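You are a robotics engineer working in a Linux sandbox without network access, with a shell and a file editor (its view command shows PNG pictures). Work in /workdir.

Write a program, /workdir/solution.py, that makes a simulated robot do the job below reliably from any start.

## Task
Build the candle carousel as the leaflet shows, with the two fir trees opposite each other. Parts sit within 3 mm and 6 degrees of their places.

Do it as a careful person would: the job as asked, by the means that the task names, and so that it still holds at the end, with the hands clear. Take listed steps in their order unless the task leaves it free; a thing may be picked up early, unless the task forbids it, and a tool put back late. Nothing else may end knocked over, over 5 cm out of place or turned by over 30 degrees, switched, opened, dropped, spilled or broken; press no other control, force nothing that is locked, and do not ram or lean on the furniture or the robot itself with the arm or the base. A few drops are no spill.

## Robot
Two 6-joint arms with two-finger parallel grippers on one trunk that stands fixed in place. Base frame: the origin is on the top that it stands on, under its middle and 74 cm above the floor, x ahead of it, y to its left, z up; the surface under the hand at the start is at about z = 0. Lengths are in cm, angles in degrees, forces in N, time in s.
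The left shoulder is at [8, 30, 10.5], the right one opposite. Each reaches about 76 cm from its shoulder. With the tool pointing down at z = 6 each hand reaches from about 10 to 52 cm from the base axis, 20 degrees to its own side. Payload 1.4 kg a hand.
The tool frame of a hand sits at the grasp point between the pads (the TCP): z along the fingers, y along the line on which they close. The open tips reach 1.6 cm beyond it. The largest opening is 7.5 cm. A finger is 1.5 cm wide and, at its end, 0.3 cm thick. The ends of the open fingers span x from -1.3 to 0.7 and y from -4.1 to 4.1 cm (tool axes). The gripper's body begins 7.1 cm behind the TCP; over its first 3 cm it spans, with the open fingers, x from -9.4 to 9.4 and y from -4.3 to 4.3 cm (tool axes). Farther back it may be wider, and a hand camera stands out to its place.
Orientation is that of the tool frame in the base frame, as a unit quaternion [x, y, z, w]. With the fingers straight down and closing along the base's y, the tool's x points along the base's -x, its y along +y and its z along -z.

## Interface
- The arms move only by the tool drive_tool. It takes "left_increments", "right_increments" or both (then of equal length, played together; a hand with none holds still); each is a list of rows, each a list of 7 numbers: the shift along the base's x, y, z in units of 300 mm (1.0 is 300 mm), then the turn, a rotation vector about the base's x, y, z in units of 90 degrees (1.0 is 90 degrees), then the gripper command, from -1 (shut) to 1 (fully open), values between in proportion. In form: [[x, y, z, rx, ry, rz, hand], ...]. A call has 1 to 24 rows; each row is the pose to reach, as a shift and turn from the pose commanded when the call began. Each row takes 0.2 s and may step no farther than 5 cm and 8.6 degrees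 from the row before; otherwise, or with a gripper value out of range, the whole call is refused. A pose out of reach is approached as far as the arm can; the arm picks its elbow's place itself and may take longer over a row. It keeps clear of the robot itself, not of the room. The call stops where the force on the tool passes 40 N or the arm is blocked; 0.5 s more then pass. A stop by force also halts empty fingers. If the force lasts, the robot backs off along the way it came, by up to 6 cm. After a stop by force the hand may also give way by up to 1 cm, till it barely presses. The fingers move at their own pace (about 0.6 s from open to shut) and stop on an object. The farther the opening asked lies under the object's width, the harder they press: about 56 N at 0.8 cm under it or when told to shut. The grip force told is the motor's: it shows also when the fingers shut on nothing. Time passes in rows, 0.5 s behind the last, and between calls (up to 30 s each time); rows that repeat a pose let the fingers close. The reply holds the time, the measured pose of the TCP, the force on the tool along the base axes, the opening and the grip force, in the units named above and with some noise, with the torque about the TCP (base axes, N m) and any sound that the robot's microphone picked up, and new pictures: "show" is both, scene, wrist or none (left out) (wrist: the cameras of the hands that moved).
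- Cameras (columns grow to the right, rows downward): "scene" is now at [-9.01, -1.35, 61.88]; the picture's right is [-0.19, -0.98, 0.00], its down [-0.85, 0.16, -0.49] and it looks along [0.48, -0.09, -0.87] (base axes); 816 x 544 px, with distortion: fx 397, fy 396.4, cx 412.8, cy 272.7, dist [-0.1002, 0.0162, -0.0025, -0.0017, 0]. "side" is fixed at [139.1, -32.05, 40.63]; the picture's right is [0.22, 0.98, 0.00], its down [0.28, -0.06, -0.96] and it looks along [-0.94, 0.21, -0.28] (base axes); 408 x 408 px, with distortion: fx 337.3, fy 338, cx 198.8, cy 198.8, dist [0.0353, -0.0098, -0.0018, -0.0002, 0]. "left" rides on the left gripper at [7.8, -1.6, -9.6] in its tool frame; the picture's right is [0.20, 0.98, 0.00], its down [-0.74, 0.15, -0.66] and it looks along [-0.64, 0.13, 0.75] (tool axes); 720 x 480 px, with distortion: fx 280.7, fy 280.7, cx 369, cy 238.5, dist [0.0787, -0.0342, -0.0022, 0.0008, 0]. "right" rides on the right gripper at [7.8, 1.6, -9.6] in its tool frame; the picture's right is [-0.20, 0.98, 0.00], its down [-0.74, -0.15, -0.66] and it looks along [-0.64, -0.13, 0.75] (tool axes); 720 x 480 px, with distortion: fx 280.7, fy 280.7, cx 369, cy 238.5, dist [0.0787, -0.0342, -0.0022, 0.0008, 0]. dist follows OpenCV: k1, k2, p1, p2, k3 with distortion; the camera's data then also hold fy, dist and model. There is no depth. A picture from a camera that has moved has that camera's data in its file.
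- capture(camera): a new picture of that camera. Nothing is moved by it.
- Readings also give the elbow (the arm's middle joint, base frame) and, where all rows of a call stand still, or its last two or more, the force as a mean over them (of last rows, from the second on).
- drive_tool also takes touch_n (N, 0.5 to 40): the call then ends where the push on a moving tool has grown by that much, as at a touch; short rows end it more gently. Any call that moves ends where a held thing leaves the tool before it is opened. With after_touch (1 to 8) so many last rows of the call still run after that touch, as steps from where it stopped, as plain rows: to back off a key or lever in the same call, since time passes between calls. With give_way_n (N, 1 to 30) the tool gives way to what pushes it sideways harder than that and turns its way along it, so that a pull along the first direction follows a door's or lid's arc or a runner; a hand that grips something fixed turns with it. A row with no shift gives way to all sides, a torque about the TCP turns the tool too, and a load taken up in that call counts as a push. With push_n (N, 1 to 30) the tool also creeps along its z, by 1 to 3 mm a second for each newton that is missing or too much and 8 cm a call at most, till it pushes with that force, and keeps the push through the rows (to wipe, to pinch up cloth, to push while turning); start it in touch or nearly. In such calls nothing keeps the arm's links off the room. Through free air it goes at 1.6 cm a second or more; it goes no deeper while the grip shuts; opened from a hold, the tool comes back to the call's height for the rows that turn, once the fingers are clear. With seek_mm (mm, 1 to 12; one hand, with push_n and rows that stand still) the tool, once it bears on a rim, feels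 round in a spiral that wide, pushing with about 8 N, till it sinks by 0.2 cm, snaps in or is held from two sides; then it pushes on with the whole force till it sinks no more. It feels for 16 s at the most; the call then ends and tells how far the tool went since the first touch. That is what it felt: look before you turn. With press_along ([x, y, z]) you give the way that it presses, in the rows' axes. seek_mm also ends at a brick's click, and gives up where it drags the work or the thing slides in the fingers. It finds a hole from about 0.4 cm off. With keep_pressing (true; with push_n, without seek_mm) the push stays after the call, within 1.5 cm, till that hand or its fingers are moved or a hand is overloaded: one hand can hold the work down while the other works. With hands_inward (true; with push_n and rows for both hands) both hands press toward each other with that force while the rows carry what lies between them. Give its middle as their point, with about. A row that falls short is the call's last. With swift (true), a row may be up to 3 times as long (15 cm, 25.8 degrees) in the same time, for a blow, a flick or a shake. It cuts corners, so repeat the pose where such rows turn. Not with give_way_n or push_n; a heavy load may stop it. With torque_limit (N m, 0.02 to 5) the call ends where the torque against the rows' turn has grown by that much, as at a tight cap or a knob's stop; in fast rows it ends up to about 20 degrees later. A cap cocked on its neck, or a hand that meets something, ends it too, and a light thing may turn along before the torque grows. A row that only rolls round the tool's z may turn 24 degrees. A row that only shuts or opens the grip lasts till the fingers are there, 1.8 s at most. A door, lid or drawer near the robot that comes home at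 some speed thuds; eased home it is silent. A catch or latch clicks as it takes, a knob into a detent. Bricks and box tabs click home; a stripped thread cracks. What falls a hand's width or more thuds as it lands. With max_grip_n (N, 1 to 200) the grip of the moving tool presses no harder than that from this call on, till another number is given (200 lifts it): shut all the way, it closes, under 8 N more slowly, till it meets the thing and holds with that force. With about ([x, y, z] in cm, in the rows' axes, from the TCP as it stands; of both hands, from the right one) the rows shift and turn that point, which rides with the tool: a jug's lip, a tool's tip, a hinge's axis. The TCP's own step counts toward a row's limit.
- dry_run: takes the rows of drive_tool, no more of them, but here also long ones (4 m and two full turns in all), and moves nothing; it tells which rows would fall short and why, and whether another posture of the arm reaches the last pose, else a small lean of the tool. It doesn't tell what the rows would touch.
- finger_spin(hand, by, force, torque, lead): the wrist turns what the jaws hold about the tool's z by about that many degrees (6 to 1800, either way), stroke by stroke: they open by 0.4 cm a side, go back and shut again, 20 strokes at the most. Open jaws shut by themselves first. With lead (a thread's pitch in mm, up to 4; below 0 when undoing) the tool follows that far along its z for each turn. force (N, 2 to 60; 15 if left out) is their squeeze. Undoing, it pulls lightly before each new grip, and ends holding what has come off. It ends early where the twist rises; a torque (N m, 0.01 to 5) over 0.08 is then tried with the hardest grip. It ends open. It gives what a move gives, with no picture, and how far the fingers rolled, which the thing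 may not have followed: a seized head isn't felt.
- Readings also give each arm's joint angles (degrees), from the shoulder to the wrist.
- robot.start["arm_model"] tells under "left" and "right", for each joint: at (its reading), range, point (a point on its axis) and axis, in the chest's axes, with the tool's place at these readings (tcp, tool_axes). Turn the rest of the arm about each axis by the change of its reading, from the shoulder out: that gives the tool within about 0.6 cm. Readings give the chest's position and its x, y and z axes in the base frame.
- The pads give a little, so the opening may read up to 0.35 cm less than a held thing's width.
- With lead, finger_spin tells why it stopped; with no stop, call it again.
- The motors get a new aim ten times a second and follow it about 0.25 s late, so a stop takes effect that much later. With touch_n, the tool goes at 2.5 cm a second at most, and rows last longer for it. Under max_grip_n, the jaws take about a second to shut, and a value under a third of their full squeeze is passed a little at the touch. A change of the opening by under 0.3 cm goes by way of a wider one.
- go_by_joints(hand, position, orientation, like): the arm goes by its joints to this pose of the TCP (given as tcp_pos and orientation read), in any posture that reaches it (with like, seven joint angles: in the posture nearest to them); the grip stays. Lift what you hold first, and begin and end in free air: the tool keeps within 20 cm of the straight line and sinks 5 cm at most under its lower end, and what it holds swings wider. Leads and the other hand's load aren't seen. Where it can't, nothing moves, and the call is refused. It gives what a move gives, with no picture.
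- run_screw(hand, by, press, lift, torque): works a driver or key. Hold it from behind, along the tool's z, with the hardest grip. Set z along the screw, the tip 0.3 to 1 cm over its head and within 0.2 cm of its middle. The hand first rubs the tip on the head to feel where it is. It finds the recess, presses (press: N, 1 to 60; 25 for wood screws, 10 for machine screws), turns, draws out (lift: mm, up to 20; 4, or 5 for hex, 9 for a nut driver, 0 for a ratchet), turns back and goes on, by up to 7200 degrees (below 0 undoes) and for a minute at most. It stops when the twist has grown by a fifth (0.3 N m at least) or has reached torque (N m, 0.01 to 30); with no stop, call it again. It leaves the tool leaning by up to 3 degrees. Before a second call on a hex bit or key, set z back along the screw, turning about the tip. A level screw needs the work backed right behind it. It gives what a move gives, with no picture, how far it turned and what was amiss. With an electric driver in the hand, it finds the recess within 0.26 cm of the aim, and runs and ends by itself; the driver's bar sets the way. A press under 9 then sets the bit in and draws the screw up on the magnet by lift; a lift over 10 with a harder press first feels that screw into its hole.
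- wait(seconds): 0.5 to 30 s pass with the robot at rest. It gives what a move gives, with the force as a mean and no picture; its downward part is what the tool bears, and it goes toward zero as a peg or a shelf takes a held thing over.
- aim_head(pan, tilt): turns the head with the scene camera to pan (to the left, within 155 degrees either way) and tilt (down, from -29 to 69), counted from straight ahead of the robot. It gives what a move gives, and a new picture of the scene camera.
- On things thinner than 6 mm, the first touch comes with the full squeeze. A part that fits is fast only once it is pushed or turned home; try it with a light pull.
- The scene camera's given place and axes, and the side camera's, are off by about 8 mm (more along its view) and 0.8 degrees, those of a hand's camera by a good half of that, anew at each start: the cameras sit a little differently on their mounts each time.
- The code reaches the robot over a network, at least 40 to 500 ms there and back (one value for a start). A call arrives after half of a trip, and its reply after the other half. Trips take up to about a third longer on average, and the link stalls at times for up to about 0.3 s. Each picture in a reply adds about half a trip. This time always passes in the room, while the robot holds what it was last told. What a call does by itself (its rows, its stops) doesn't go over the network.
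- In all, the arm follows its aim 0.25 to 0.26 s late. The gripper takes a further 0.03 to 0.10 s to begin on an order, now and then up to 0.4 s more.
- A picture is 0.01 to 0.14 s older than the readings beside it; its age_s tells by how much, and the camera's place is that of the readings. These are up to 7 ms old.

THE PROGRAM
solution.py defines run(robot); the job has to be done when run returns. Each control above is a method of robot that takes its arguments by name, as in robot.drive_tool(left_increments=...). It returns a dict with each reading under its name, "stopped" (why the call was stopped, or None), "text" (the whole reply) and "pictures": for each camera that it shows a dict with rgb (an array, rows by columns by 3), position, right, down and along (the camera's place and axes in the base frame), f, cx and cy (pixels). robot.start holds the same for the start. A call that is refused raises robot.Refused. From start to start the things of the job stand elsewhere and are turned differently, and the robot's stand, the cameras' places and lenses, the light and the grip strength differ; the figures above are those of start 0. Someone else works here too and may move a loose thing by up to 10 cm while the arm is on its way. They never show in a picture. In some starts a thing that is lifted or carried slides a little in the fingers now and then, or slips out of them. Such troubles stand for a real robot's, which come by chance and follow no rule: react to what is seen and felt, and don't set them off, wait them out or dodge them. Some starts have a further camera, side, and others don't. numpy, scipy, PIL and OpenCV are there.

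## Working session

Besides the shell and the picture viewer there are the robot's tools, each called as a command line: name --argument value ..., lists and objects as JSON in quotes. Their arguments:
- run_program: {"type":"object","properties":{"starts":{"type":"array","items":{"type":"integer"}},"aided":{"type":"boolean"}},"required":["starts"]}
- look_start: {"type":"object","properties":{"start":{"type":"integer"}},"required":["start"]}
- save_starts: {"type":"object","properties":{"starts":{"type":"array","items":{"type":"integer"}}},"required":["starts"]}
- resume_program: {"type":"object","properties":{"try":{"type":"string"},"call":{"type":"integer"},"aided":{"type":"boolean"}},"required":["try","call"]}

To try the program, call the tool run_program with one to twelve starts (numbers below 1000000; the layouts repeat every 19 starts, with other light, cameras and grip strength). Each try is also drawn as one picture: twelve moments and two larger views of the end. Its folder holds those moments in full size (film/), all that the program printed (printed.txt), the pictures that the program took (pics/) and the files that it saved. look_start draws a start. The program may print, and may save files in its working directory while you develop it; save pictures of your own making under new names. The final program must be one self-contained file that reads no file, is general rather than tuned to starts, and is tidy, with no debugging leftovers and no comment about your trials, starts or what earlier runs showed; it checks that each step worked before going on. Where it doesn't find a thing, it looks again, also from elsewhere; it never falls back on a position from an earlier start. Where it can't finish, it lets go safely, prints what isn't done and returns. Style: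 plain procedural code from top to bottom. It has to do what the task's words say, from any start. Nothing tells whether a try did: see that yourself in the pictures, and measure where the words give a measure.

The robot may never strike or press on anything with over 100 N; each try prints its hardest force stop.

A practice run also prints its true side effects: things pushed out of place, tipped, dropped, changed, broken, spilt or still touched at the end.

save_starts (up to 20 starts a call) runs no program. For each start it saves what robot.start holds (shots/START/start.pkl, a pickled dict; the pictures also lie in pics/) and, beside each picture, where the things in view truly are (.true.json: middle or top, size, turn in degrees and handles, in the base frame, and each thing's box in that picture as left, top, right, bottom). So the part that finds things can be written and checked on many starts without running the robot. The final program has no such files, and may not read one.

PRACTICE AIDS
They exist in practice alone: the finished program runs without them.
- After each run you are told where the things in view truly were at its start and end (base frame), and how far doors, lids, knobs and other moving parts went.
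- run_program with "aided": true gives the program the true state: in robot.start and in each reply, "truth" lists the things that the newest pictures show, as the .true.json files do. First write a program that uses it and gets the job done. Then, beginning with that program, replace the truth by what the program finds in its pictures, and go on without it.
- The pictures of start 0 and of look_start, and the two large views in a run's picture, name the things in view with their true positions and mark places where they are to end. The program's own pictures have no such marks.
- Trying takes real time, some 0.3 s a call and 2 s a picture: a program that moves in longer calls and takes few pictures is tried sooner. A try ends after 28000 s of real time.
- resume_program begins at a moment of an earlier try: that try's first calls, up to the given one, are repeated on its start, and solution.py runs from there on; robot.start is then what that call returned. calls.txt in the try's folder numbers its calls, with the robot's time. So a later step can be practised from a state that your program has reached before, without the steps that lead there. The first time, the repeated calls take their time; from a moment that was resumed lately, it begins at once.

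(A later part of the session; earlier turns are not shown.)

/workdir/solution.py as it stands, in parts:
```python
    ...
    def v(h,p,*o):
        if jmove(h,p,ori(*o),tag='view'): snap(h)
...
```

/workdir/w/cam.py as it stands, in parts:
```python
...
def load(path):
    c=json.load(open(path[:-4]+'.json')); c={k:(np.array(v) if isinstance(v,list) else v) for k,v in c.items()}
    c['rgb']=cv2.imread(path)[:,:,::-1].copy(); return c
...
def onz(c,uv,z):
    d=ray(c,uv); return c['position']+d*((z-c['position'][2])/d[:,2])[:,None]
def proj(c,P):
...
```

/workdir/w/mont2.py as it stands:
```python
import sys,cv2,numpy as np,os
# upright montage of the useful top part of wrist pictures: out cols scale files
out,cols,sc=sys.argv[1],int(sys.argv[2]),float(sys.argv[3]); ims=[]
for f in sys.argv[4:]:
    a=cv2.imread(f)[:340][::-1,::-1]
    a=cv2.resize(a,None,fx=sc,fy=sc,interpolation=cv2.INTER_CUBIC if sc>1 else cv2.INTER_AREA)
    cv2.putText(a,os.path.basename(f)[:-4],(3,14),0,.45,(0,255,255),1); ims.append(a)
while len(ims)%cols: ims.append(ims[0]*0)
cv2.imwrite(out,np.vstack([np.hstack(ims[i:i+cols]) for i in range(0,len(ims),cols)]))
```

View /workdir/w/a.png

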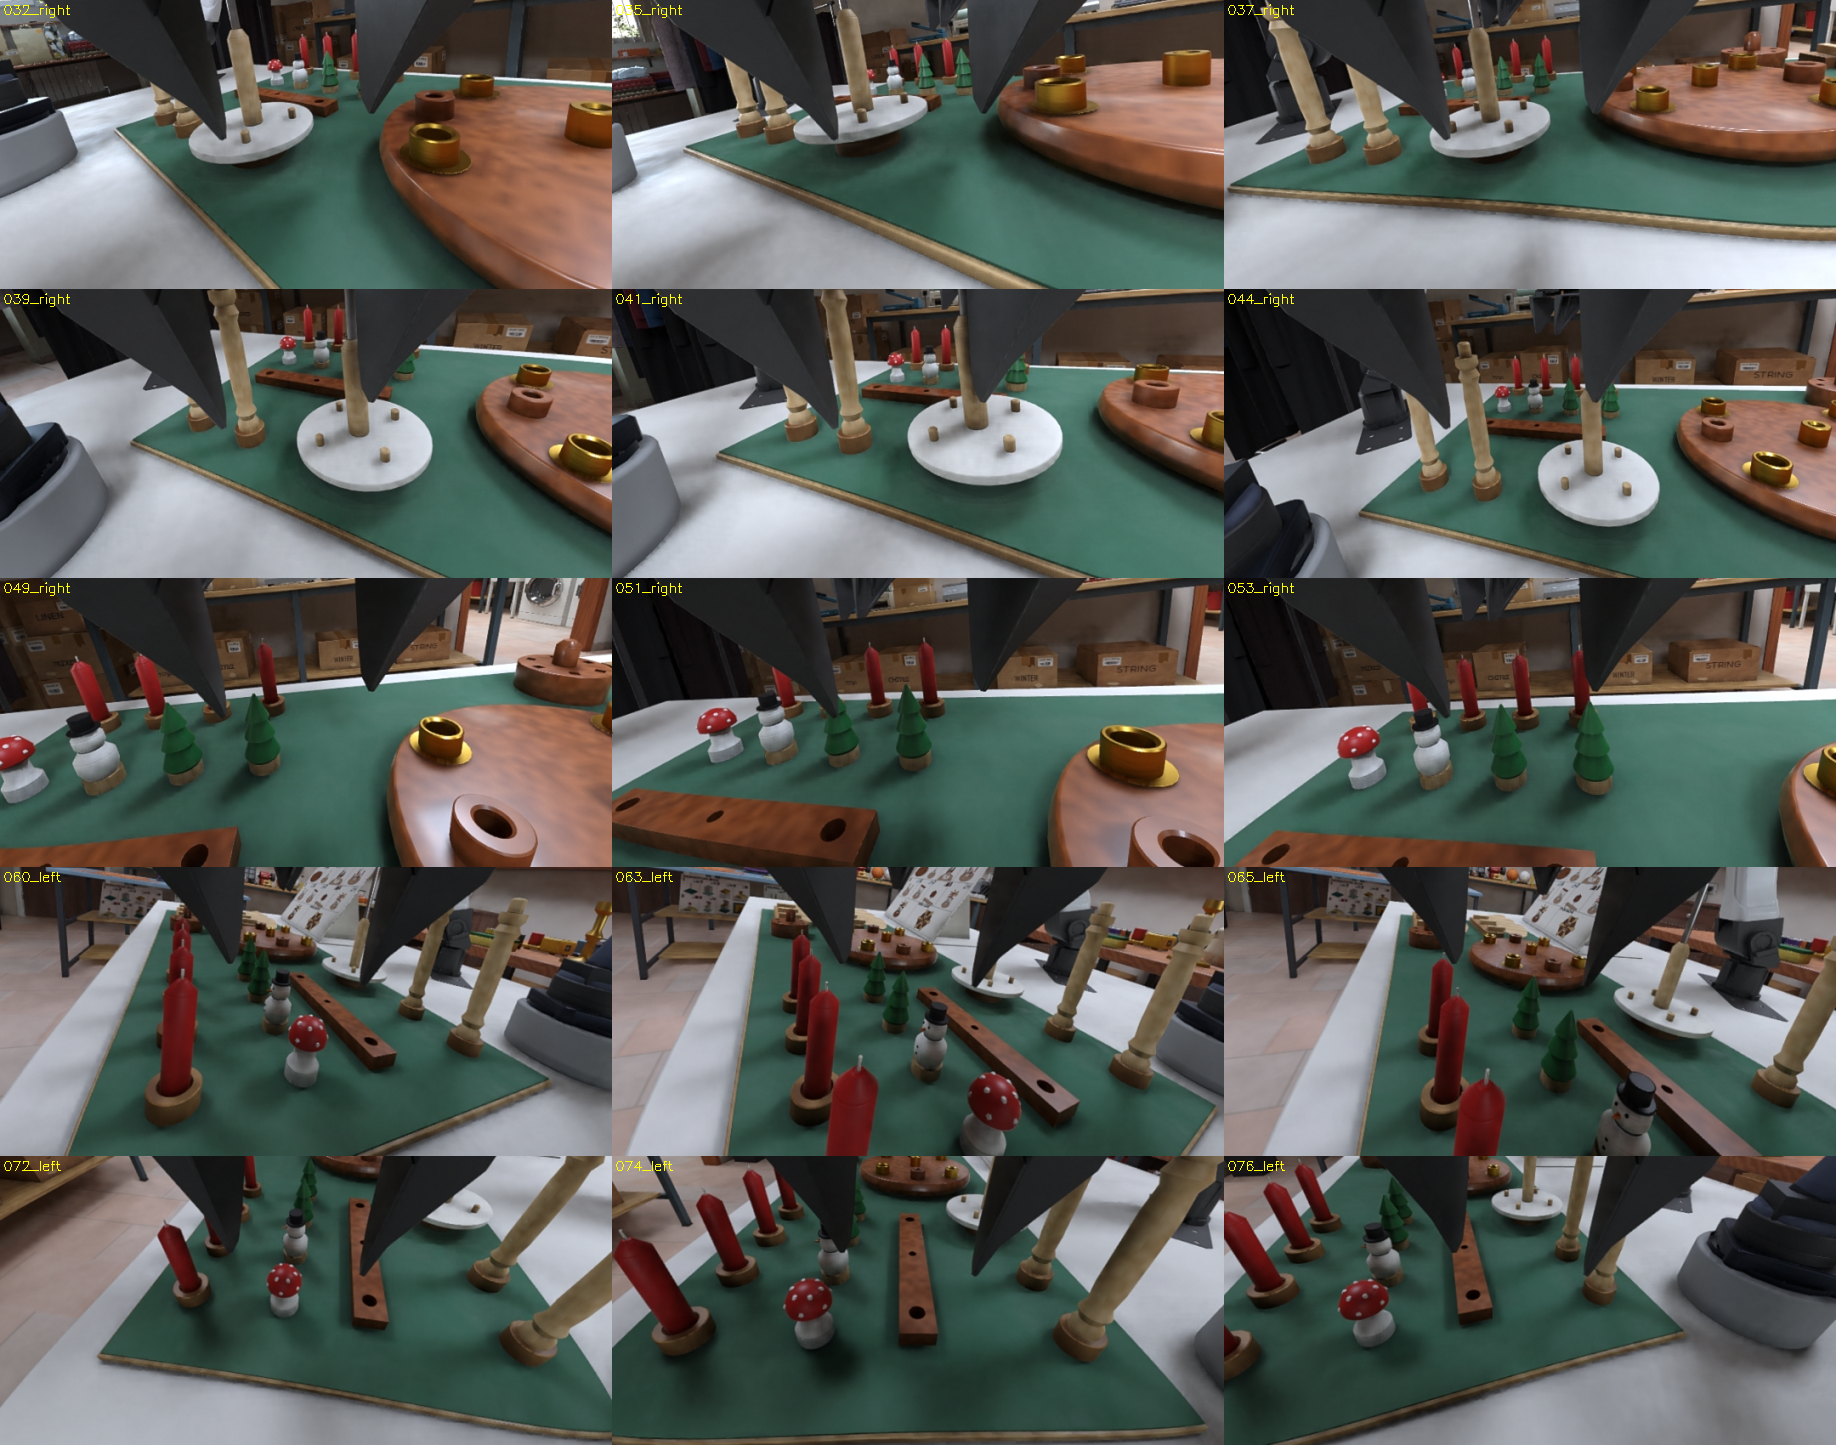

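```bash
cd /workdir
mkdir -p src; cat > src/a_geom.py <<'EOF'
from types import SimpleNamespace

import cv2
import numpy as np
from scipy.spatial import ConvexHull
from scipy.spatial.transform import Rotation

UP = np.array([0.0, 0.0, 1.0])


# ---------------------------------------------------------------- poses

def pose(place=(0, 0, 0), rotation=np.eye(3)):
    T = np.eye(4)
    T[:3, :3], T[:3, 3] = rotation, place
    return T


def turned(vector):
    """Rotation matrix of a rotation vector in radians."""
    return cv2.Rodrigues(np.array(vector, float))[0]


def turn_of(rotation):
    return Rotation.from_matrix(rotation[:3, :3]).as_rotvec()


def about_z(degrees, place=(0, 0, 0)):
    return pose(place, turned(UP * np.radians(degrees)))


def inverse(T):
    return pose(-T[:3, :3].T @ T[:3, 3], T[:3, :3].T)


def apply(T, points):
    return np.asarray(points, float) @ T[:3, :3].T + T[:3, 3]


def length(v):
    return np.sqrt((np.asarray(v) ** 2).sum(-1))


def unit(v):
    return v / (length(v)[..., None] + 1e-12)


def bearing(v):
    return np.degrees(np.arctan2(v[1], v[0]))


def wrap(degrees, period=360):
    return (degrees + period / 2) % period - period / 2


def lean(T):
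    """Angle in degrees between a pose's z axis and the vertical."""
    return np.degrees(np.arccos(np.clip(T[2, 2], -1, 1)))


# ---------------------------------------------------------------- shapes

UNKNOWN, FELT, TREE, WALNUT, PINE, OAK, BRASS, RED, WHITE, STEEL, BLACK, HOLE = range(12)


def lathe(stuff, profile, at=(0, 0)):
    """A turned surface. The profile runs outward, up and inward in (radius, height);
    a third entry changes the material from that point on."""
    bands = []
    for a, b in zip(profile, profile[1:]):
        stuff = a[2] if len(a) > 2 else stuff
        bands.append([*at, a[0], a[1], b[0], b[1], stuff])
    bands = np.array(bands, float)
    run = unit(bands[:, 4:6] - bands[:, 2:4])
    out = np.c_[run[:, 1], -run[:, 0]]
    corner_out = unit(np.r_[out[:1], out] + np.r_[out, out[-1:]])
    rings = [[*at, p[0], p[1], *n] for p, n in zip(profile, corner_out) if p[0] > 0]
    return dict(bands=bands, rings=np.array(rings))


def block(stuff, corners):
    """The convex solid round these corners."""
    corners = np.array(corners, float)
    hull = ConvexHull(corners)
    lines = []
    for i, triangle in enumerate(hull.simplices):
        for k, j in enumerate(hull.neighbors[i]):
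            n, m = hull.equations[i, :3], hull.equations[j, :3]
            if i < j and n @ m < 0.9999:
                a, b = sorted(np.delete(triangle, k))
                lines.append((a, b, np.r_[corners[a], corners[b], unit(n + m)]))
    planes = hull.equations[np.unique(hull.equations.round(4) + 0.0, axis=0, return_index=True)[1]]
    return dict(blocks=[(planes, stuff)], lines=np.array([line[2] for line in sorted(lines, key=lambda l: l[:2])]))


def box(stuff, xs, ys, zs, T=np.eye(4)):
    return block(stuff, apply(T, [(x, y, z) for x in xs for y in ys for z in zs]))


def shape(*pieces):
    s = SimpleNamespace(blocks=[b for p in pieces for b in p.get("blocks", [])])
    for key, width in (("bands", 7), ("rings", 6), ("lines", 9)):
        setattr(s, key, np.vstack([p.get(key, np.zeros((0, width))) for p in pieces]))
    reach = s.rings[:, 2:3] * [1, 1, 0]
    ends = np.vstack([s.rings[:, [0, 1, 3]] + reach, s.rings[:, [0, 1, 3]] - reach,
                      s.bands[:, [0, 1, 5]], s.lines[:, :3], s.lines[:, 3:6]])
    s.low, s.high = ends.min(0), ends.max(0)
    return s


def node(name, form=None, parent=None, T=np.eye(4)):
    """A thing or a camera, with its pose T in the frame of whatever carries it."""
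    return SimpleNamespace(name=name, form=form, parent=parent, T=T.copy())


def world(n):
    return n.T if n.parent is None else world(n.parent) @ n.T


def place(n):
    return world(n)[:3, 3]


def rides_on(n, carrier):
    return n is not None and (n is carrier or rides_on(n.parent, carrier))


def attach(n, parent, T=None):
    """Hang n on another carrier, at the world pose T (by default where it is)."""
    T = world(n) if T is None else T
    n.parent, n.T = parent, T if parent is None else inverse(world(parent)) @ T


def hit_bands(bands, eye, rays):
    """Distance along every ray to every band of a turned surface."""
    x, y, r0, z0, r1, z1 = bands[:, :6].T
    ex, ey, dx, dy, dz = eye[0] - x, eye[1] - y, rays[:, :1], rays[:, 1:2], rays[:, 2:]
    flat = np.abs(z1 - z0) < 1e-3
    slope = (r1 - r0) / np.where(flat, 1, z1 - z0)
    radius = r0 + slope * (eye[2] - z0)
    a = dx * dx + dy * dy - (slope * dz) ** 2
    b = ex * dx + ey * dy - radius * slope * dz
    with np.errstate(invalid="ignore", divide="ignore"):
        root = np.sqrt(b * b - a * (ex * ex + ey * ey - radius * radius))
        t = np.where(flat, (z0 - eye[2]) / dz, (-b - np.sign(z1 - z0) * root) / a)
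        along = np.where(flat, (np.hypot(ex + t * dx, ey + t * dy) - r0) / (r1 - r0),
                         (eye[2] + t * dz - z0) / (z1 - z0))
        return np.where((t > 0) & (along >= 0) & (along <= 1), t, np.inf)


def cast(things, eye, rays):
    """What the rays from eye meet first: distance, material, surface normal and index of the thing."""
    far, stuff = np.full(len(rays), np.inf), np.zeros(len(rays), int)
    normal, owner = np.zeros((len(rays), 3)), np.full(len(rays), -1)
    for index, thing in enumerate(things):
        T, form = world(thing), thing.form
        e, d = apply(inverse(T), eye), rays @ T[:3, :3] + 1e-12
        a, b = (form.low - 0.01 - e) / d, (form.high + 0.01 - e) / d
        ids = np.flatnonzero(np.maximum(np.minimum(a, b).max(1), 0) < np.maximum(a, b).min(1))
        if not len(ids):
            continue
        d, hits = d[ids], []
        if len(form.bands):
            t = hit_bands(form.bands, e, d)
            band, t = form.bands[t.argmin(1)], t.min(1)
            out = unit(e[:2] + np.minimum(t, 1e3)[:, None] * d[:, :2] - band[:, :2])
            hits.append((t, band[:, 6], unit(np.c_[out * (band[:, 5:6] - band[:, 3:4]), band[:, 2] - band[:, 4]])))
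        for planes, material in form.blocks:
            speed = d @ planes[:, :3].T
            t = -(planes[:, :3] @ e + planes[:, 3]) / np.where(speed == 0, 1e-12, speed)
            enter, leave = np.where(speed < 0, t, -np.inf), np.where(speed >= 0, t, np.inf).min(1)
            t = enter.max(1)
            hits.append((np.where((t > 0) & (t < leave), t, np.inf), np.full(len(t), material),
                         planes[enter.argmax(1), :3]))
        for t, material, n in hits:
            won = t < far[ids]
            k = ids[won]
            far[k], stuff[k], normal[k], owner[k] = t[won], material[won], n[won] @ T[:3, :3].T, index
    return far, stuff, normal, owner


def spread(counts):
    """For curves with so many samples each: every sample's curve and its share of the way along."""
    curve = np.repeat(np.arange(len(counts)), counts)
    return curve, (np.arange(len(curve)) - (np.cumsum(counts) - counts)[curve] + 0.5) / counts[curve]


def outline(form, eye, step):
    """Samples of a shape's creases and silhouette as seen from eye: points, tangents, outward normals."""
    x, y, r0, z0, r1, z1 = form.bands[:, :6].T
    out = unit(np.c_[z1 - z0, r0 - r1])
    cosine = (out[:, 0] * r0 + out[:, 1] * (z0 - eye[2])) / (out[:, 0] * np.hypot(eye[0] - x, eye[1] - y) + 1e-9)
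    lines = [form.lines]
    for side in (-1, 1):
        angle = np.arctan2(eye[1] - y, eye[0] - x) + side * np.arccos(np.clip(cosine, -1, 1))
        c, s = np.cos(angle), np.sin(angle)
        lines.append(np.c_[x + r0 * c, y + r0 * s, z0, x + r1 * c, y + r1 * s, z1,
                           out[:, 0] * c, out[:, 0] * s, out[:, 1]][(np.abs(cosine) < 1) & (out[:, 0] > 0)])
    lines = np.vstack(lines)
    way = lines[:, 3:6] - lines[:, :3]
    i, share = spread(np.round(length(way) / step).astype(int))
    j, angle = spread(np.round(2 * np.pi * form.rings[:, 2] / step).astype(int))
    ring, c, s = form.rings[j].T, np.cos(2 * np.pi * angle), np.sin(2 * np.pi * angle)
    return (np.r_[lines[i, :3] + share[:, None] * way[i], np.c_[ring[0] + ring[2] * c, ring[1] + ring[2] * s, ring[3]]],
            np.r_[unit(way)[i], np.c_[-s, c, 0 * c]],
            np.r_[lines[i, 6:], np.c_[ring[4] * c, ring[4] * s, ring[5]]])
EOF
cat > src/c_vision.py <<'EOF'


# ---------------------------------------------------------------- pictures

# Typical colours of each material; any brightness and any blend of two neighbours counts.
COLOURS = {
    FELT: [(62, 122, 96), (85, 128, 108)],
    TREE: [(35, 95, 45), (50, 105, 62)],
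    WALNUT: [(150, 78, 45), (160, 100, 72), (185, 140, 128)],
    PINE: [(170, 140, 90), (245, 225, 190)],
    OAK: [(135, 90, 50), (180, 140, 100)],
    BRASS: [(120, 60, 14), (150, 120, 35), (255, 240, 130)],
    RED: [(150, 25, 25), (165, 55, 55)],
    WHITE: [(195, 200, 210), (200, 198, 195)],
    STEEL: [(120, 125, 132), (130, 120, 112)],
    BLACK: [(40, 42, 46), (42, 40, 38)],
    HOLE: [(45, 22, 10), (20, 18, 16)],
}
BRIGHTNESS = {WHITE: (70, 255), PINE: (55, 255), BLACK: (0, 80), HOLE: (0, 65)}


def colour_table():
    """How well every colour, in steps of 8, fits every material (0 to 1)."""
    rgb = np.mgrid[4:256:8, 4:256:8, 4:256:8].reshape(3, -1).T.astype(float)
    table = np.ones((HOLE + 1, len(rgb)), np.float32)
    for stuff, colours in COLOURS.items():
        blends = unit(np.vstack([np.linspace(a, b, 6) for a, b in zip(colours, colours[1:])]))
        off = np.sqrt(np.maximum((rgb ** 2).sum(1) - (rgb @ blends.T).max(1) ** 2, 0)) / (length(rgb) + 50)
        low, high = BRIGHTNESS.get(stuff, (12, 255))
        beyond = np.maximum(0, np.maximum(low - rgb.mean(1), rgb.mean(1) - high))
        table[stuff] = np.exp(-0.5 * (off / 0.06) ** 2 - 0.5 * (beyond / 18) ** 2)
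    return table


COLOUR_FIT = colour_table()


def colour_code(rgb):
    c = np.clip(rgb, 0, 255).astype(np.int32) >> 3
    return c[..., 0] * 1024 + c[..., 1] * 32 + c[..., 2]


def camera_pose(picture):
    axes = np.array([picture["right"], picture["down"], picture["along"]]).T
    return pose(picture["position"], Rotation.from_matrix(axes).as_matrix())


def view_of(picture, camera):
    """A picture made ready for measuring; camera is the node that took it."""
    return SimpleNamespace(
        camera=camera, rgb=cv2.GaussianBlur(np.asarray(picture["rgb"], np.float32), (0, 0), 0.7),
        focal=np.array([picture["f"], picture.get("fy", picture["f"])]),
        centre=np.array([picture["cx"], picture["cy"]]), dist=np.array(picture.get("dist", np.zeros(5)), float))


def project(view, points):
    """Pixels of world points; those behind or far beside the camera land far outside."""
    p = apply(inverse(world(view.camera)), points)
    x, y = p[..., 0] / np.maximum(p[..., 2], 1e-3), p[..., 1] / np.maximum(p[..., 2], 1e-3)
    k1, k2, p1, p2, k3 = view.dist
    rr = np.minimum(x * x + y * y, 2.8)
    gain = 1 + rr * (k1 + rr * (k2 + rr * k3))
    uv = np.stack([x * gain + 2 * p1 * x * y + p2 * (rr + 2 * x * x),
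                   y * gain + p1 * (rr + 2 * y * y) + 2 * p2 * x * y], -1)
    return np.where((rr < 2.8)[..., None], uv * view.focal + view.centre, -1e4)


def in_picture(view, pixels, border=3):
    return ((pixels > border) & (pixels < np.array(view.rgb.shape[1::-1]) - 1 - border)).all(-1)


def colours_at(view, pixels):
    return cv2.remap(view.rgb, pixels.astype(np.float32), None, cv2.INTER_LINEAR, borderMode=cv2.BORDER_REPLICATE)


# ---------------------------------------------------------------- fitting shapes to edges

def expected_edges(view, targets, things, spacing=4.0):
    """The edges of the targets that the view should show, with the material on either side."""
    eye, rows = place(view.camera), []
    for index, thing in enumerate(targets):
        T, form = world(thing), thing.form
        e = apply(inverse(T), eye)
        distance = max(length(e - np.clip(e, form.low, form.high)) + 3, getattr(form, "coarse", 0))
        p, t, n = outline(form, e, spacing * distance / view.focal[0])
        rows.append(np.c_[apply(T, p), t @ T[:3, :3].T, n @ T[:3, :3].T, p, np.full(len(p), index), np.arange(len(p))])
    rows = np.vstack(rows)
    rows = rows[in_picture(view, project(view, rows[:, :3]))]
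    lifted = rows[:, :3] + 0.02 * rows[:, 6:9] - eye
    rows = rows[cast(things, eye, unit(lifted))[0] > length(lifted)]
    sight = rows[:, :3] - eye
    across = np.cross(unit(sight), rows[:, 3:6])
    aside = unit(across) * 1.5 / view.focal[0]
    (far0, stuff0, normal0, _), (far1, stuff1, normal1, _) = (
        cast(things, eye, unit(unit(sight) + side * aside)) for side in (-1, 1))
    apart = np.abs(np.minimum(far0, 1e3) - np.minimum(far1, 1e3)) > 0.8
    weight = np.where(stuff0 != stuff1, 1.0, 0.5 * (apart | ((normal0 * normal1).sum(1) < 0.6)))
    keep = (weight > 0) & (length(across) > 0.3) & (stuff0 + stuff1 > 0)
    rows, across = rows[keep], unit(across[keep])
    pixels = project(view, rows[:, :3])
    along = unit(project(view, rows[:, :3] + 0.01 * rows[:, 3:6]) - pixels)
    normal = np.c_[-along[:, 1], along[:, 0]]
    normal *= np.sign(((project(view, rows[:, :3] + 0.01 * across) - pixels) * normal).sum(1))[:, None]
    return SimpleNamespace(view=view, targets=targets, local=rows[:, 9:12], owner=rows[:, 12].astype(int),
                           serial=rows[:, 13].astype(int), pixels=pixels, normal=normal,
                           weight=weight[keep], sides=(stuff0[keep], stuff1[keep]))


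def score_edges(edges, reach):
    """For every expected edge, how much the picture looks like it at each offset along its normal."""
    step = 0.5 if reach <= 6 else 1.0
    one, two = int(1 / step), int(2 / step)
    offsets = np.arange(-reach - 2, reach + 2 + step / 2, step)
    edges.offsets = offsets[two:-two]
    if not len(edges.pixels):
        edges.score = np.zeros((0, len(edges.offsets)))
        return
    line = edges.pixels[:, None] + offsets[:, None] * edges.normal[:, None]
    along = edges.normal[:, None, ::-1] * [1.2, -1.2]
    rgb = sum(colours_at(edges.view, line + k * along) for k in (-1, 0, 1)) / 3
    jump = rgb[:, two + one:len(offsets) - one] - rgb[:, one:-two - one]
    grey = jump.mean(2)
    edges.slope = np.sqrt(grey ** 2 + 2 * ((jump - grey[..., None]) ** 2).sum(2))
    contrast = edges.slope / (rgb[:, two:-two].mean(2) + 30)
    code = colour_code(rgb)
    fits = [0.15 + 0.85 * COLOUR_FIT[stuff[:, None], part]
            for stuff, part in zip(edges.sides, (code[:, :-2 * two], code[:, 2 * two:]))]
    edges.score = contrast ** 2 / (contrast ** 2 + 0.15 ** 2) * fits[0] * fits[1] * in_picture(edges.view, line[:, two:-two], 1)


def edge_points(edges):
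    poses = np.array([world(thing) for thing in edges.targets])[edges.owner]
    return np.einsum("nij,nj->ni", poses[:, :3, :3], edges.local) + poses[:, :3, 3]


def freedom(n, shift=0.0, turn=0.0, frame=np.eye(4)):
    """How far the node may be off (cm and degrees, one number or one per axis of a frame fixed in it)."""
    sigma = np.r_[np.ones(3) * shift, np.radians(np.ones(3) * turn)]
    return SimpleNamespace(node=n, frame=frame, basis=np.diag(sigma)[:, sigma > 0], used=np.zeros((sigma > 0).sum()))


def edge_motion(edges, freedoms):
    """Each edge's present offset along its normal, and how the freedoms change it."""
    points = edge_points(edges)
    pixels = project(edges.view, points)
    slope = np.stack([((project(edges.view, points + d) - pixels) * edges.normal).sum(1) for d in np.eye(3) * 1e-3], 1) / 1e-3
    columns = []
    for free in freedoms:
        T = world(free.node) @ free.frame
        sign = np.array([rides_on(t, free.node) for t in edges.targets])[edges.owner] * 1.0
        sign -= rides_on(edges.view.camera, free.node)
        columns.append(sign[:, None] * np.c_[slope @ T[:3, :3], np.cross(points - T[:3, 3], slope) @ T[:3, :3]] @ free.basis)
    return ((pixels - edges.pixels) * edges.normal).sum(1), np.hstack(columns)


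def shift_nodes(freedoms, change):
    for free in freedoms:
        part, change = change[:len(free.used)], change[len(free.used):]
        twist = free.basis @ part
        free.node.T = free.node.T @ free.frame @ pose(twist[:3], turned(twist[3:])) @ inverse(free.frame)
        free.used = free.used + part


def edge_peaks(edges):
    """Offsets and scores of the local maxima of contrast along each normal."""
    left, middle, right = edges.slope[:, :-2], edges.slope[:, 1:-1], edges.slope[:, 2:]
    peak = (middle >= left) & (middle > right)
    fraction = np.where(peak, 0.5 * (right - left) / np.maximum(2 * middle - left - right, 1e-6), 0)
    return edges.offsets[1:-1] + fraction * (edges.offsets[1] - edges.offsets[0]), peak * edges.score[:, 1:-1]


def match_edges(edges, now, width):
    """Softly pair every expected edge with the picture's edges: its miss and the weight of that."""
    if not len(now):
        return now, now
    offset, score = edge_peaks(edges)
    miss = offset - now[:, None]
    chance = score * np.exp(-0.5 * (miss / width) ** 2)
    total = chance.sum(1)
    return (chance * miss).sum(1) / (total + 1e-9), edges.weight * total / (total + 0.25)


def search(all_edges, freedoms, tries=1500):
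    """Try many poses within the freedoms, ever closer round the best, and go to the best."""
    now, motion = (np.concatenate(part) for part in zip(*(edge_motion(e, freedoms) for e in all_edges)))
    score = np.vstack([e.score * e.weight[:, None] for e in all_edges]).astype(np.float32)
    pick = np.arange(0, len(now), 1 + len(now) // 500)
    if not len(pick):
        return
    score, now, motion = score[pick], now[pick], motion[pick]
    offsets, rng = all_edges[0].offsets, np.random.default_rng(0)
    step, used = offsets[1] - offsets[0], np.concatenate([free.used for free in freedoms])
    gains, axes = np.linalg.eigh(motion.T @ motion / len(now))
    gains = np.sqrt(np.maximum(gains, 1e-9))
    best, radius = np.zeros((1, len(used))), offsets[-1] / 2
    while radius > 0.7:
        jitter = rng.normal(size=(tries, len(used))) * np.minimum(1.2, radius / gains) @ axes.T
        trials = np.r_[best, best[np.arange(tries) % len(best)] + jitter]
        soft = cv2.GaussianBlur(score, (0, 1), max(0.7, radius / 5) / step)
        soft = np.pad(soft - soft.mean(1, keepdims=True), ((0, 0), (1, 1)))
        index = np.clip(np.rint((now + trials @ motion.T - offsets[0]) / step) + 1, 0, len(offsets) + 1).astype(int)
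        merit = soft[np.arange(len(now)), index].mean(1) - 0.0015 * ((trials + used) ** 2).sum(1)
        best, radius = trials[np.argsort(-merit)[:12]], radius * 0.55
    shift_nodes(freedoms, best[0])


def fit(views, targets, things, freedoms, reach=0):
    """Move the free nodes till the targets' edges lie on the pictures' edges. With a reach (pixels)
    a wide search comes first. Returns the edges, each with how well it was found."""
    def gather(reach):
        found = [expected_edges(view, targets, things) for view in views]
        for edges in found:
            score_edges(edges, reach)
        return found

    while reach >= 5:
        search(gather(reach), freedoms)
        reach = reach // 3
    for widths in ((2.5, 2.0, 1.5, 1.2), (1.2, 1.0, 0.8, 0.8, 0.8)):
        all_edges = gather(6 if widths[0] > 2 else 4)
        for width in widths:
            used = np.concatenate([free.used for free in freedoms])
            H, g = np.eye(len(used)), -used
            for edges in all_edges:
                now, motion = edge_motion(edges, freedoms)
                edges.miss, edges.found = match_edges(edges, now, width)
                H, g = H + motion.T * edges.found @ motion, g + motion.T @ (edges.found * edges.miss)
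            shift_nodes(freedoms, np.linalg.solve(H, g))
    return all_edges


def support(all_edges, thing):
    """The share of a thing's expected edges that were found, and how many were expected."""
    found = expected = 0.0
    for edges in all_edges:
        mine = np.array([target is thing for target in edges.targets])[edges.owner]
        found, expected = found + edges.found[mine].sum(), expected + edges.weight[mine].sum()
    return found / max(expected, 1e-9), expected
EOF
cat > w/models.py <<'EOF'
# parametric models for measuring
P=dict(
 matL=37.8,matW=16.2,matB=.15,
 bR=9.6,bH=1.9,bC=.2,bB=.2,cupD=7.6,cupF=1.5,cupFH=.08,cupR=1.0,cupH=3.3,cupI=.85,cupI2=.75,cupC=.1,
 socD=6.8,socR=1.2,socH=3.2,socI=.65,socI2=.55,socC=.1,beR=.9,beH=4.1,beI=.5,beI2=.33,beC=.17,
 tR=4.7,tZ0=2.0,tZ1=2.5,pegD=3.1,pegR=.3,pegH=3.4,slR=.75,slZ=9.0,slZ2=9.5,spR=.3,spZ=17.1,stR=2.5,stH=1.5,
 cR=.7,cZ=6.0,cZ2=6.6,crR=1.3,crH=1.1,crI=.85,
 pR=.75,pR2=.9,pZ0=1.2,pZ1=12.7,pT=.48,prR=1.3,prH=1.4,
 xL=8.4,xW=1.2,xH=1.2,xD=6.8,xR=.55,xC=.38,
 hR=3.1,hH=2.8,hK=.7,hKZ=4.4,hKR=.35,hD=2.2,hS=.33,
 fR=1.0,fH=.9,t1R=1.15,t1Z=2.4,t1r=.65,t2R=.95,t2Z=3.8,t2r=.45,t3R=.7,
 s1R=1.12,s1Z=1.9,s2R=.8,s2Z=3.5,shR=.55,shB=.8,shZ=4.2,
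 mR=1.0,mH=1.1,mS=.65,mZ=2.6,mC=1.25,
 vS=.4,vX0=-.5,vX1=3.2,vZ0=1.0,vZ1=1.8,vbZ=1.4,vbA=30,vb0=2.9,vbW0=.55,vb1=7.8,vbW1=2.3,vb2=9.2,vbW2=1.7,vb3=9.7,vbT=.1,
 rL=9.5,rX0=-1.0,rX1=2.2,rH=1.4,
)
def ball(r,z,a0=-90,a1=90,n=7,h=None):
    return [(max(0,r*np.cos(a)) if abs(abs(a)-np.pi/2)>1e-6 else 0,z+(h or r)*np.sin(a)) for a in np.radians(np.linspace(a0,a1,n))]
def forms(P):
    p=SimpleNamespace(**P);F={}
    ring=lambda d,angles:[(d*np.cos(a),d*np.sin(a)) for a in np.radians(angles)]
    F['mat']=shape(box(FELT,(-p.matL+p.matB,p.matL-p.matB),(-p.matW+p.matB,p.matW-p.matB),(-.1,0)),box(OAK,(-p.matL,p.matL),(-p.matW,p.matW),(-.7,-.1)));F['mat'].coarse=50
    F['base']=shape(lathe(WALNUT,[(p.bR-p.bB,0),(p.bR,p.bB),(p.bR,p.bH-p.bC),(p.bR-p.bC,p.bH),(0,p.bH)]),
      *[lathe(BRASS,[(p.cupF,p.bH+p.cupFH),(p.cupR,p.bH+p.cupFH),(p.cupR,p.cupH),(p.cupI,p.cupH),(p.cupI2,p.cupH-p.cupC,HOLE),(p.cupI2,p.bH+.1),(0,p.bH+.1)],a) for a in ring(p.cupD,[45,135,225,315])],
      *[lathe(WALNUT,[(p.socR,p.bH),(p.socR,p.socH),(p.socI,p.socH),(p.socI2,p.socH-p.socC,HOLE),(p.socI2,p.bH+.1),(0,p.bH+.1)],a) for a in ring(p.socD,[0,180])],
      lathe(BRASS,[(p.beR,p.bH),(p.beR,p.beH),(p.beI,p.beH),(p.beI2,p.beH-p.beC,HOLE),(p.beI2,p.bH+.1),(0,p.bH+.1)]))
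    F['turntable']=shape(lathe(STEEL,[(0,0),(p.spR,0),(p.spR,p.tZ0,WHITE),(p.tR,p.tZ0),(p.tR,p.tZ1),(p.slR,p.tZ1,PINE),(p.slR,p.slZ),(p.spR,p.slZ2,STEEL),(p.spR,p.spZ),(0,p.spZ)]),
      *[lathe(PINE,[(p.pegR,p.tZ1),(p.pegR,p.pegH),(0,p.pegH)],a) for a in ring(p.pegD,[45,135,225,315])])
    F['stand']=shape(lathe(OAK,[(p.stR,0),(p.stR,p.stH),(0,p.stH)]))
    F['candle']=shape(lathe(RED,[(0,0),(p.cR,0),(p.cR,p.cZ),(.1,p.cZ2),(0,p.cZ2)]))
    F['cring']=shape(lathe(OAK,[(p.crR,0),(p.crR,p.crH),(p.crI,p.crH),(p.crI,0.01)]))
    F['pillar']=shape(lathe(PINE,[(0,0),(p.pT,0),(p.pT,p.pZ0),(p.pR2,p.pZ0),(p.pR2,p.pZ0+.5),(p.pR,p.pZ0+1),(p.pR,p.pZ1-1),(p.pR2,p.pZ1-.5),(p.pR2,p.pZ1),(p.pT,p.pZ1),(p.pT,13.9),(0,13.9)]))
    F['pring']=shape(lathe(OAK,[(p.prR,0),(p.prR,p.prH),(.6,p.prH)]))
    F['crossbar']=shape(box(WALNUT,(-p.xL,p.xL),(-p.xW,p.xW),(0,p.xH)),*[lathe(HOLE,[(r,p.xH+.005),(0,p.xH+.005)],(x,0)) for x,r in((-p.xD,p.xR),(0,p.xC),(p.xD,p.xR))])
    F['hub']=shape(lathe(WALNUT,[(0,0),(p.hR,0),(p.hR,p.hH),(p.hK,p.hH),(p.hK,p.hKZ),(p.hKR,4.9),(0,4.9)]),*[box(HOLE,(p.hD-p.hS,p.hD+p.hS),(-p.hS,p.hS),(p.hH-.5,p.hH+.005),about_z(a)) for a in range(0,360,60)])
    F['tree']=shape(lathe(PINE,[(0,0),(p.fR,0),(p.fR,p.fH,TREE),(p.t1R,p.fH),(p.t1r,p.t1Z),(p.t2R,p.t1Z),(p.t2r,p.t2Z),(p.t3R,p.t2Z),(0,5.6)]))
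    F['snowman']=shape(lathe(PINE,[(0,0),(p.fR,0),(p.fR,p.fH),(.3,p.fH)]),lathe(WHITE,ball(p.s1R,p.s1Z)),lathe(WHITE,ball(p.s2R,p.s2Z)),lathe(BLACK,[(0,p.shZ),(p.shB,p.shZ),(p.shB,p.shZ+.12),(p.shR,p.shZ+.12),(p.shR,5.3),(0,5.3)]))
    F['toadstool']=shape(lathe(WHITE,[(0,0),(p.mR,0),(p.mR,p.mH),(p.mS,p.mH+.3),(p.mS,p.mZ),(p.mC,p.mZ)]),lathe(RED,ball(p.mC,p.mZ,0,90,5,4.2-p.mZ)))
    Tb=pose((0,0,p.vbZ),turned([np.radians(p.vbA),0,0]))
    out=[(p.vb0,p.vbW0),(p.vb1,p.vbW1),(p.vb2,p.vbW2),(p.vb3,0),(p.vb2,-p.vbW2),(p.vb1,-p.vbW1),(p.vb0,-p.vbW0)]
    F['vane']=shape(box(PINE,(p.vX0,p.vX1),(-p.vS,p.vS),(p.vZ0,p.vZ1)),block(PINE,apply(Tb,[(x,y,z) for x,y in out for z in(-p.vbT,p.vbT)])),box(PINE,(-.28,.28),(-.28,.28),(0,p.vZ0)))
    F['rack']=shape(box(OAK,(p.rX0,p.rX1),(-p.rL,p.rL),(0,p.rH)))
    return F
def layout(F):
    N=[];add=lambda n,x,y,z=.7,a=135:N.append(node(n,F[n],None,about_z(a,(x,y,z))))
    add('mat',42.6,-7.9);add('base',41,-9.9);add('turntable',23.3,-2.8);add('stand',23.3,-2.8)
    add('tree',35.4,7.1);add('tree',31.5,11);add('snowman',27.6,14.8);add('toadstool',23.7,18.7)
    for x,y in[(40.7,12.4),(36.8,16.3),(32.9,20.2),(29,24)]: add('candle',x,y);add('cring',x,y)
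    for x,y in[(15.6,2.8),(11.3,7.1)]: add('pillar',x,y,.9);add('pring',x,y)
    add('crossbar',24.4,8.8);add('hub',59,-7.4)
    for o in(0,9.2):
        for k in(-1,0,1): add('vane',67.55+3.25+4.95*k-o,-20.85+3.25-4.95*k-o,1.1,-135)
        add('rack',67.55+3.25-o,-20.85+3.25-o,.7,-135)
    return N
EOF
cat > w/dev.py <<'EOF'
import json,pickle,glob,os,time
for f in ['/workdir/src/a_geom.py','/workdir/src/c_vision.py','/workdir/w/models.py']: exec(open(f).read())
np.set_printoptions(suppress=True,linewidth=170,precision=3)
def loadpic(path):
    c=json.load(open(path[:-4]+'.json')); c['rgb']=cv2.imread(path)[:,:,::-1].copy(); return c
def draw(view,all_edges,path=None,sc=2,box=None,flip=False):
    a=cv2.resize((255*(view.rgb[:,:,::-1]/255)**.8).astype(np.uint8),None,fx=sc,fy=sc,interpolation=cv2.INTER_CUBIC)
    for e in all_edges:
        if e.view is not view or not len(e.owner): continue
        px=(project(view,edge_points(e))+.5)*sc-.5; f=getattr(e,'found',e.weight)/e.weight
        for p,w in zip(px,f): cv2.circle(a,tuple(np.rint(p*8).astype(int)),7,(0,255,255) if w>.4 else (255,0,255),-1,cv2.LINE_AA,3)
    if box: a=a[box[1]*sc:box[3]*sc,box[0]*sc:box[2]*sc]
    if flip: a=a[::-1,::-1]
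    if path: cv2.imwrite(path,a)
    return a
def tile(ims,cols,path):
    H=max(a.shape[0] for a in ims);W=max(a.shape[1] for a in ims)
    o=np.zeros(((len(ims)+cols-1)//cols*H,cols*W,3),np.uint8)
    for i,a in enumerate(ims): o[i//cols*H:i//cols*H+a.shape[0],i%cols*W:i%cols*W+a.shape[1]]=a
    cv2.imwrite(path,o)
EOF
cd w; cat > t5.py <<'EOF'
exec(open('dev.py').read())
F=forms(P);N=layout(F)
pic=loadpic('../shots/7/pics/000_scene.png');cam=node('c',None,None,camera_pose(pic));v=view_of(pic,cam)
t=time.time();E=fit([v],N,N,[freedom(cam,.8,.8)],20);print(time.time()-t,len(E[0].owner))
print([(n.name,round(support(E,n)[0],2)) for n in N]);print(inverse(camera_pose(pic))@cam.T)
draw(v,E,'a.png',3,(180,80,640,470))
EOF
python3 t5.py
```

```text
0.4015974998474121 2686
[('mat', np.float64(0.48)), ('base', np.float64(0.45)), ('turntable', np.float64(0.59)), ('stand', np.float64(0.0)), ('tree', np.float64(0.52)), ('tree', np.float64(0.5)), ('snowman', np.float64(0.42)), ('toadstool', np.float64(0.47)), ('candle', np.float64(0.66)), ('cring', np.float64(0.35)), ('candle', np.float64(0.65)), ('cring', np.float64(0.4)), ('candle', np.float64(0.65)), ('cring', np.float64(0.44)), ('candle', np.float64(0.49)), ('cring', np.float64(0.47)), ('pillar', np.float64(0.49)), ('pring', np.float64(0.52)), ('pillar', np.float64(0.5)), ('pring', np.float64(0.52)), ('crossbar', np.float64(0.38)), ('hub', np.float64(0.28)), ('vane', np.float64(0.47)), ('vane', np.float64(0.45)), ('vane', np.float64(0.34)), ('rack', np.float64(0.13)), ('vane', np.float64(0.11)), ('vane', np.float64(0.12)), ('vane', np.float64(0.1)), ('rack', np.float64(0.06))]
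[[ 1.     0.005  0.014 -0.248]
 [-0.005  1.     0.02  -0.716]
 [-0.014 -0.02   1.    -0.539]
 [ 0.     0.     0.     1.   ]]
```

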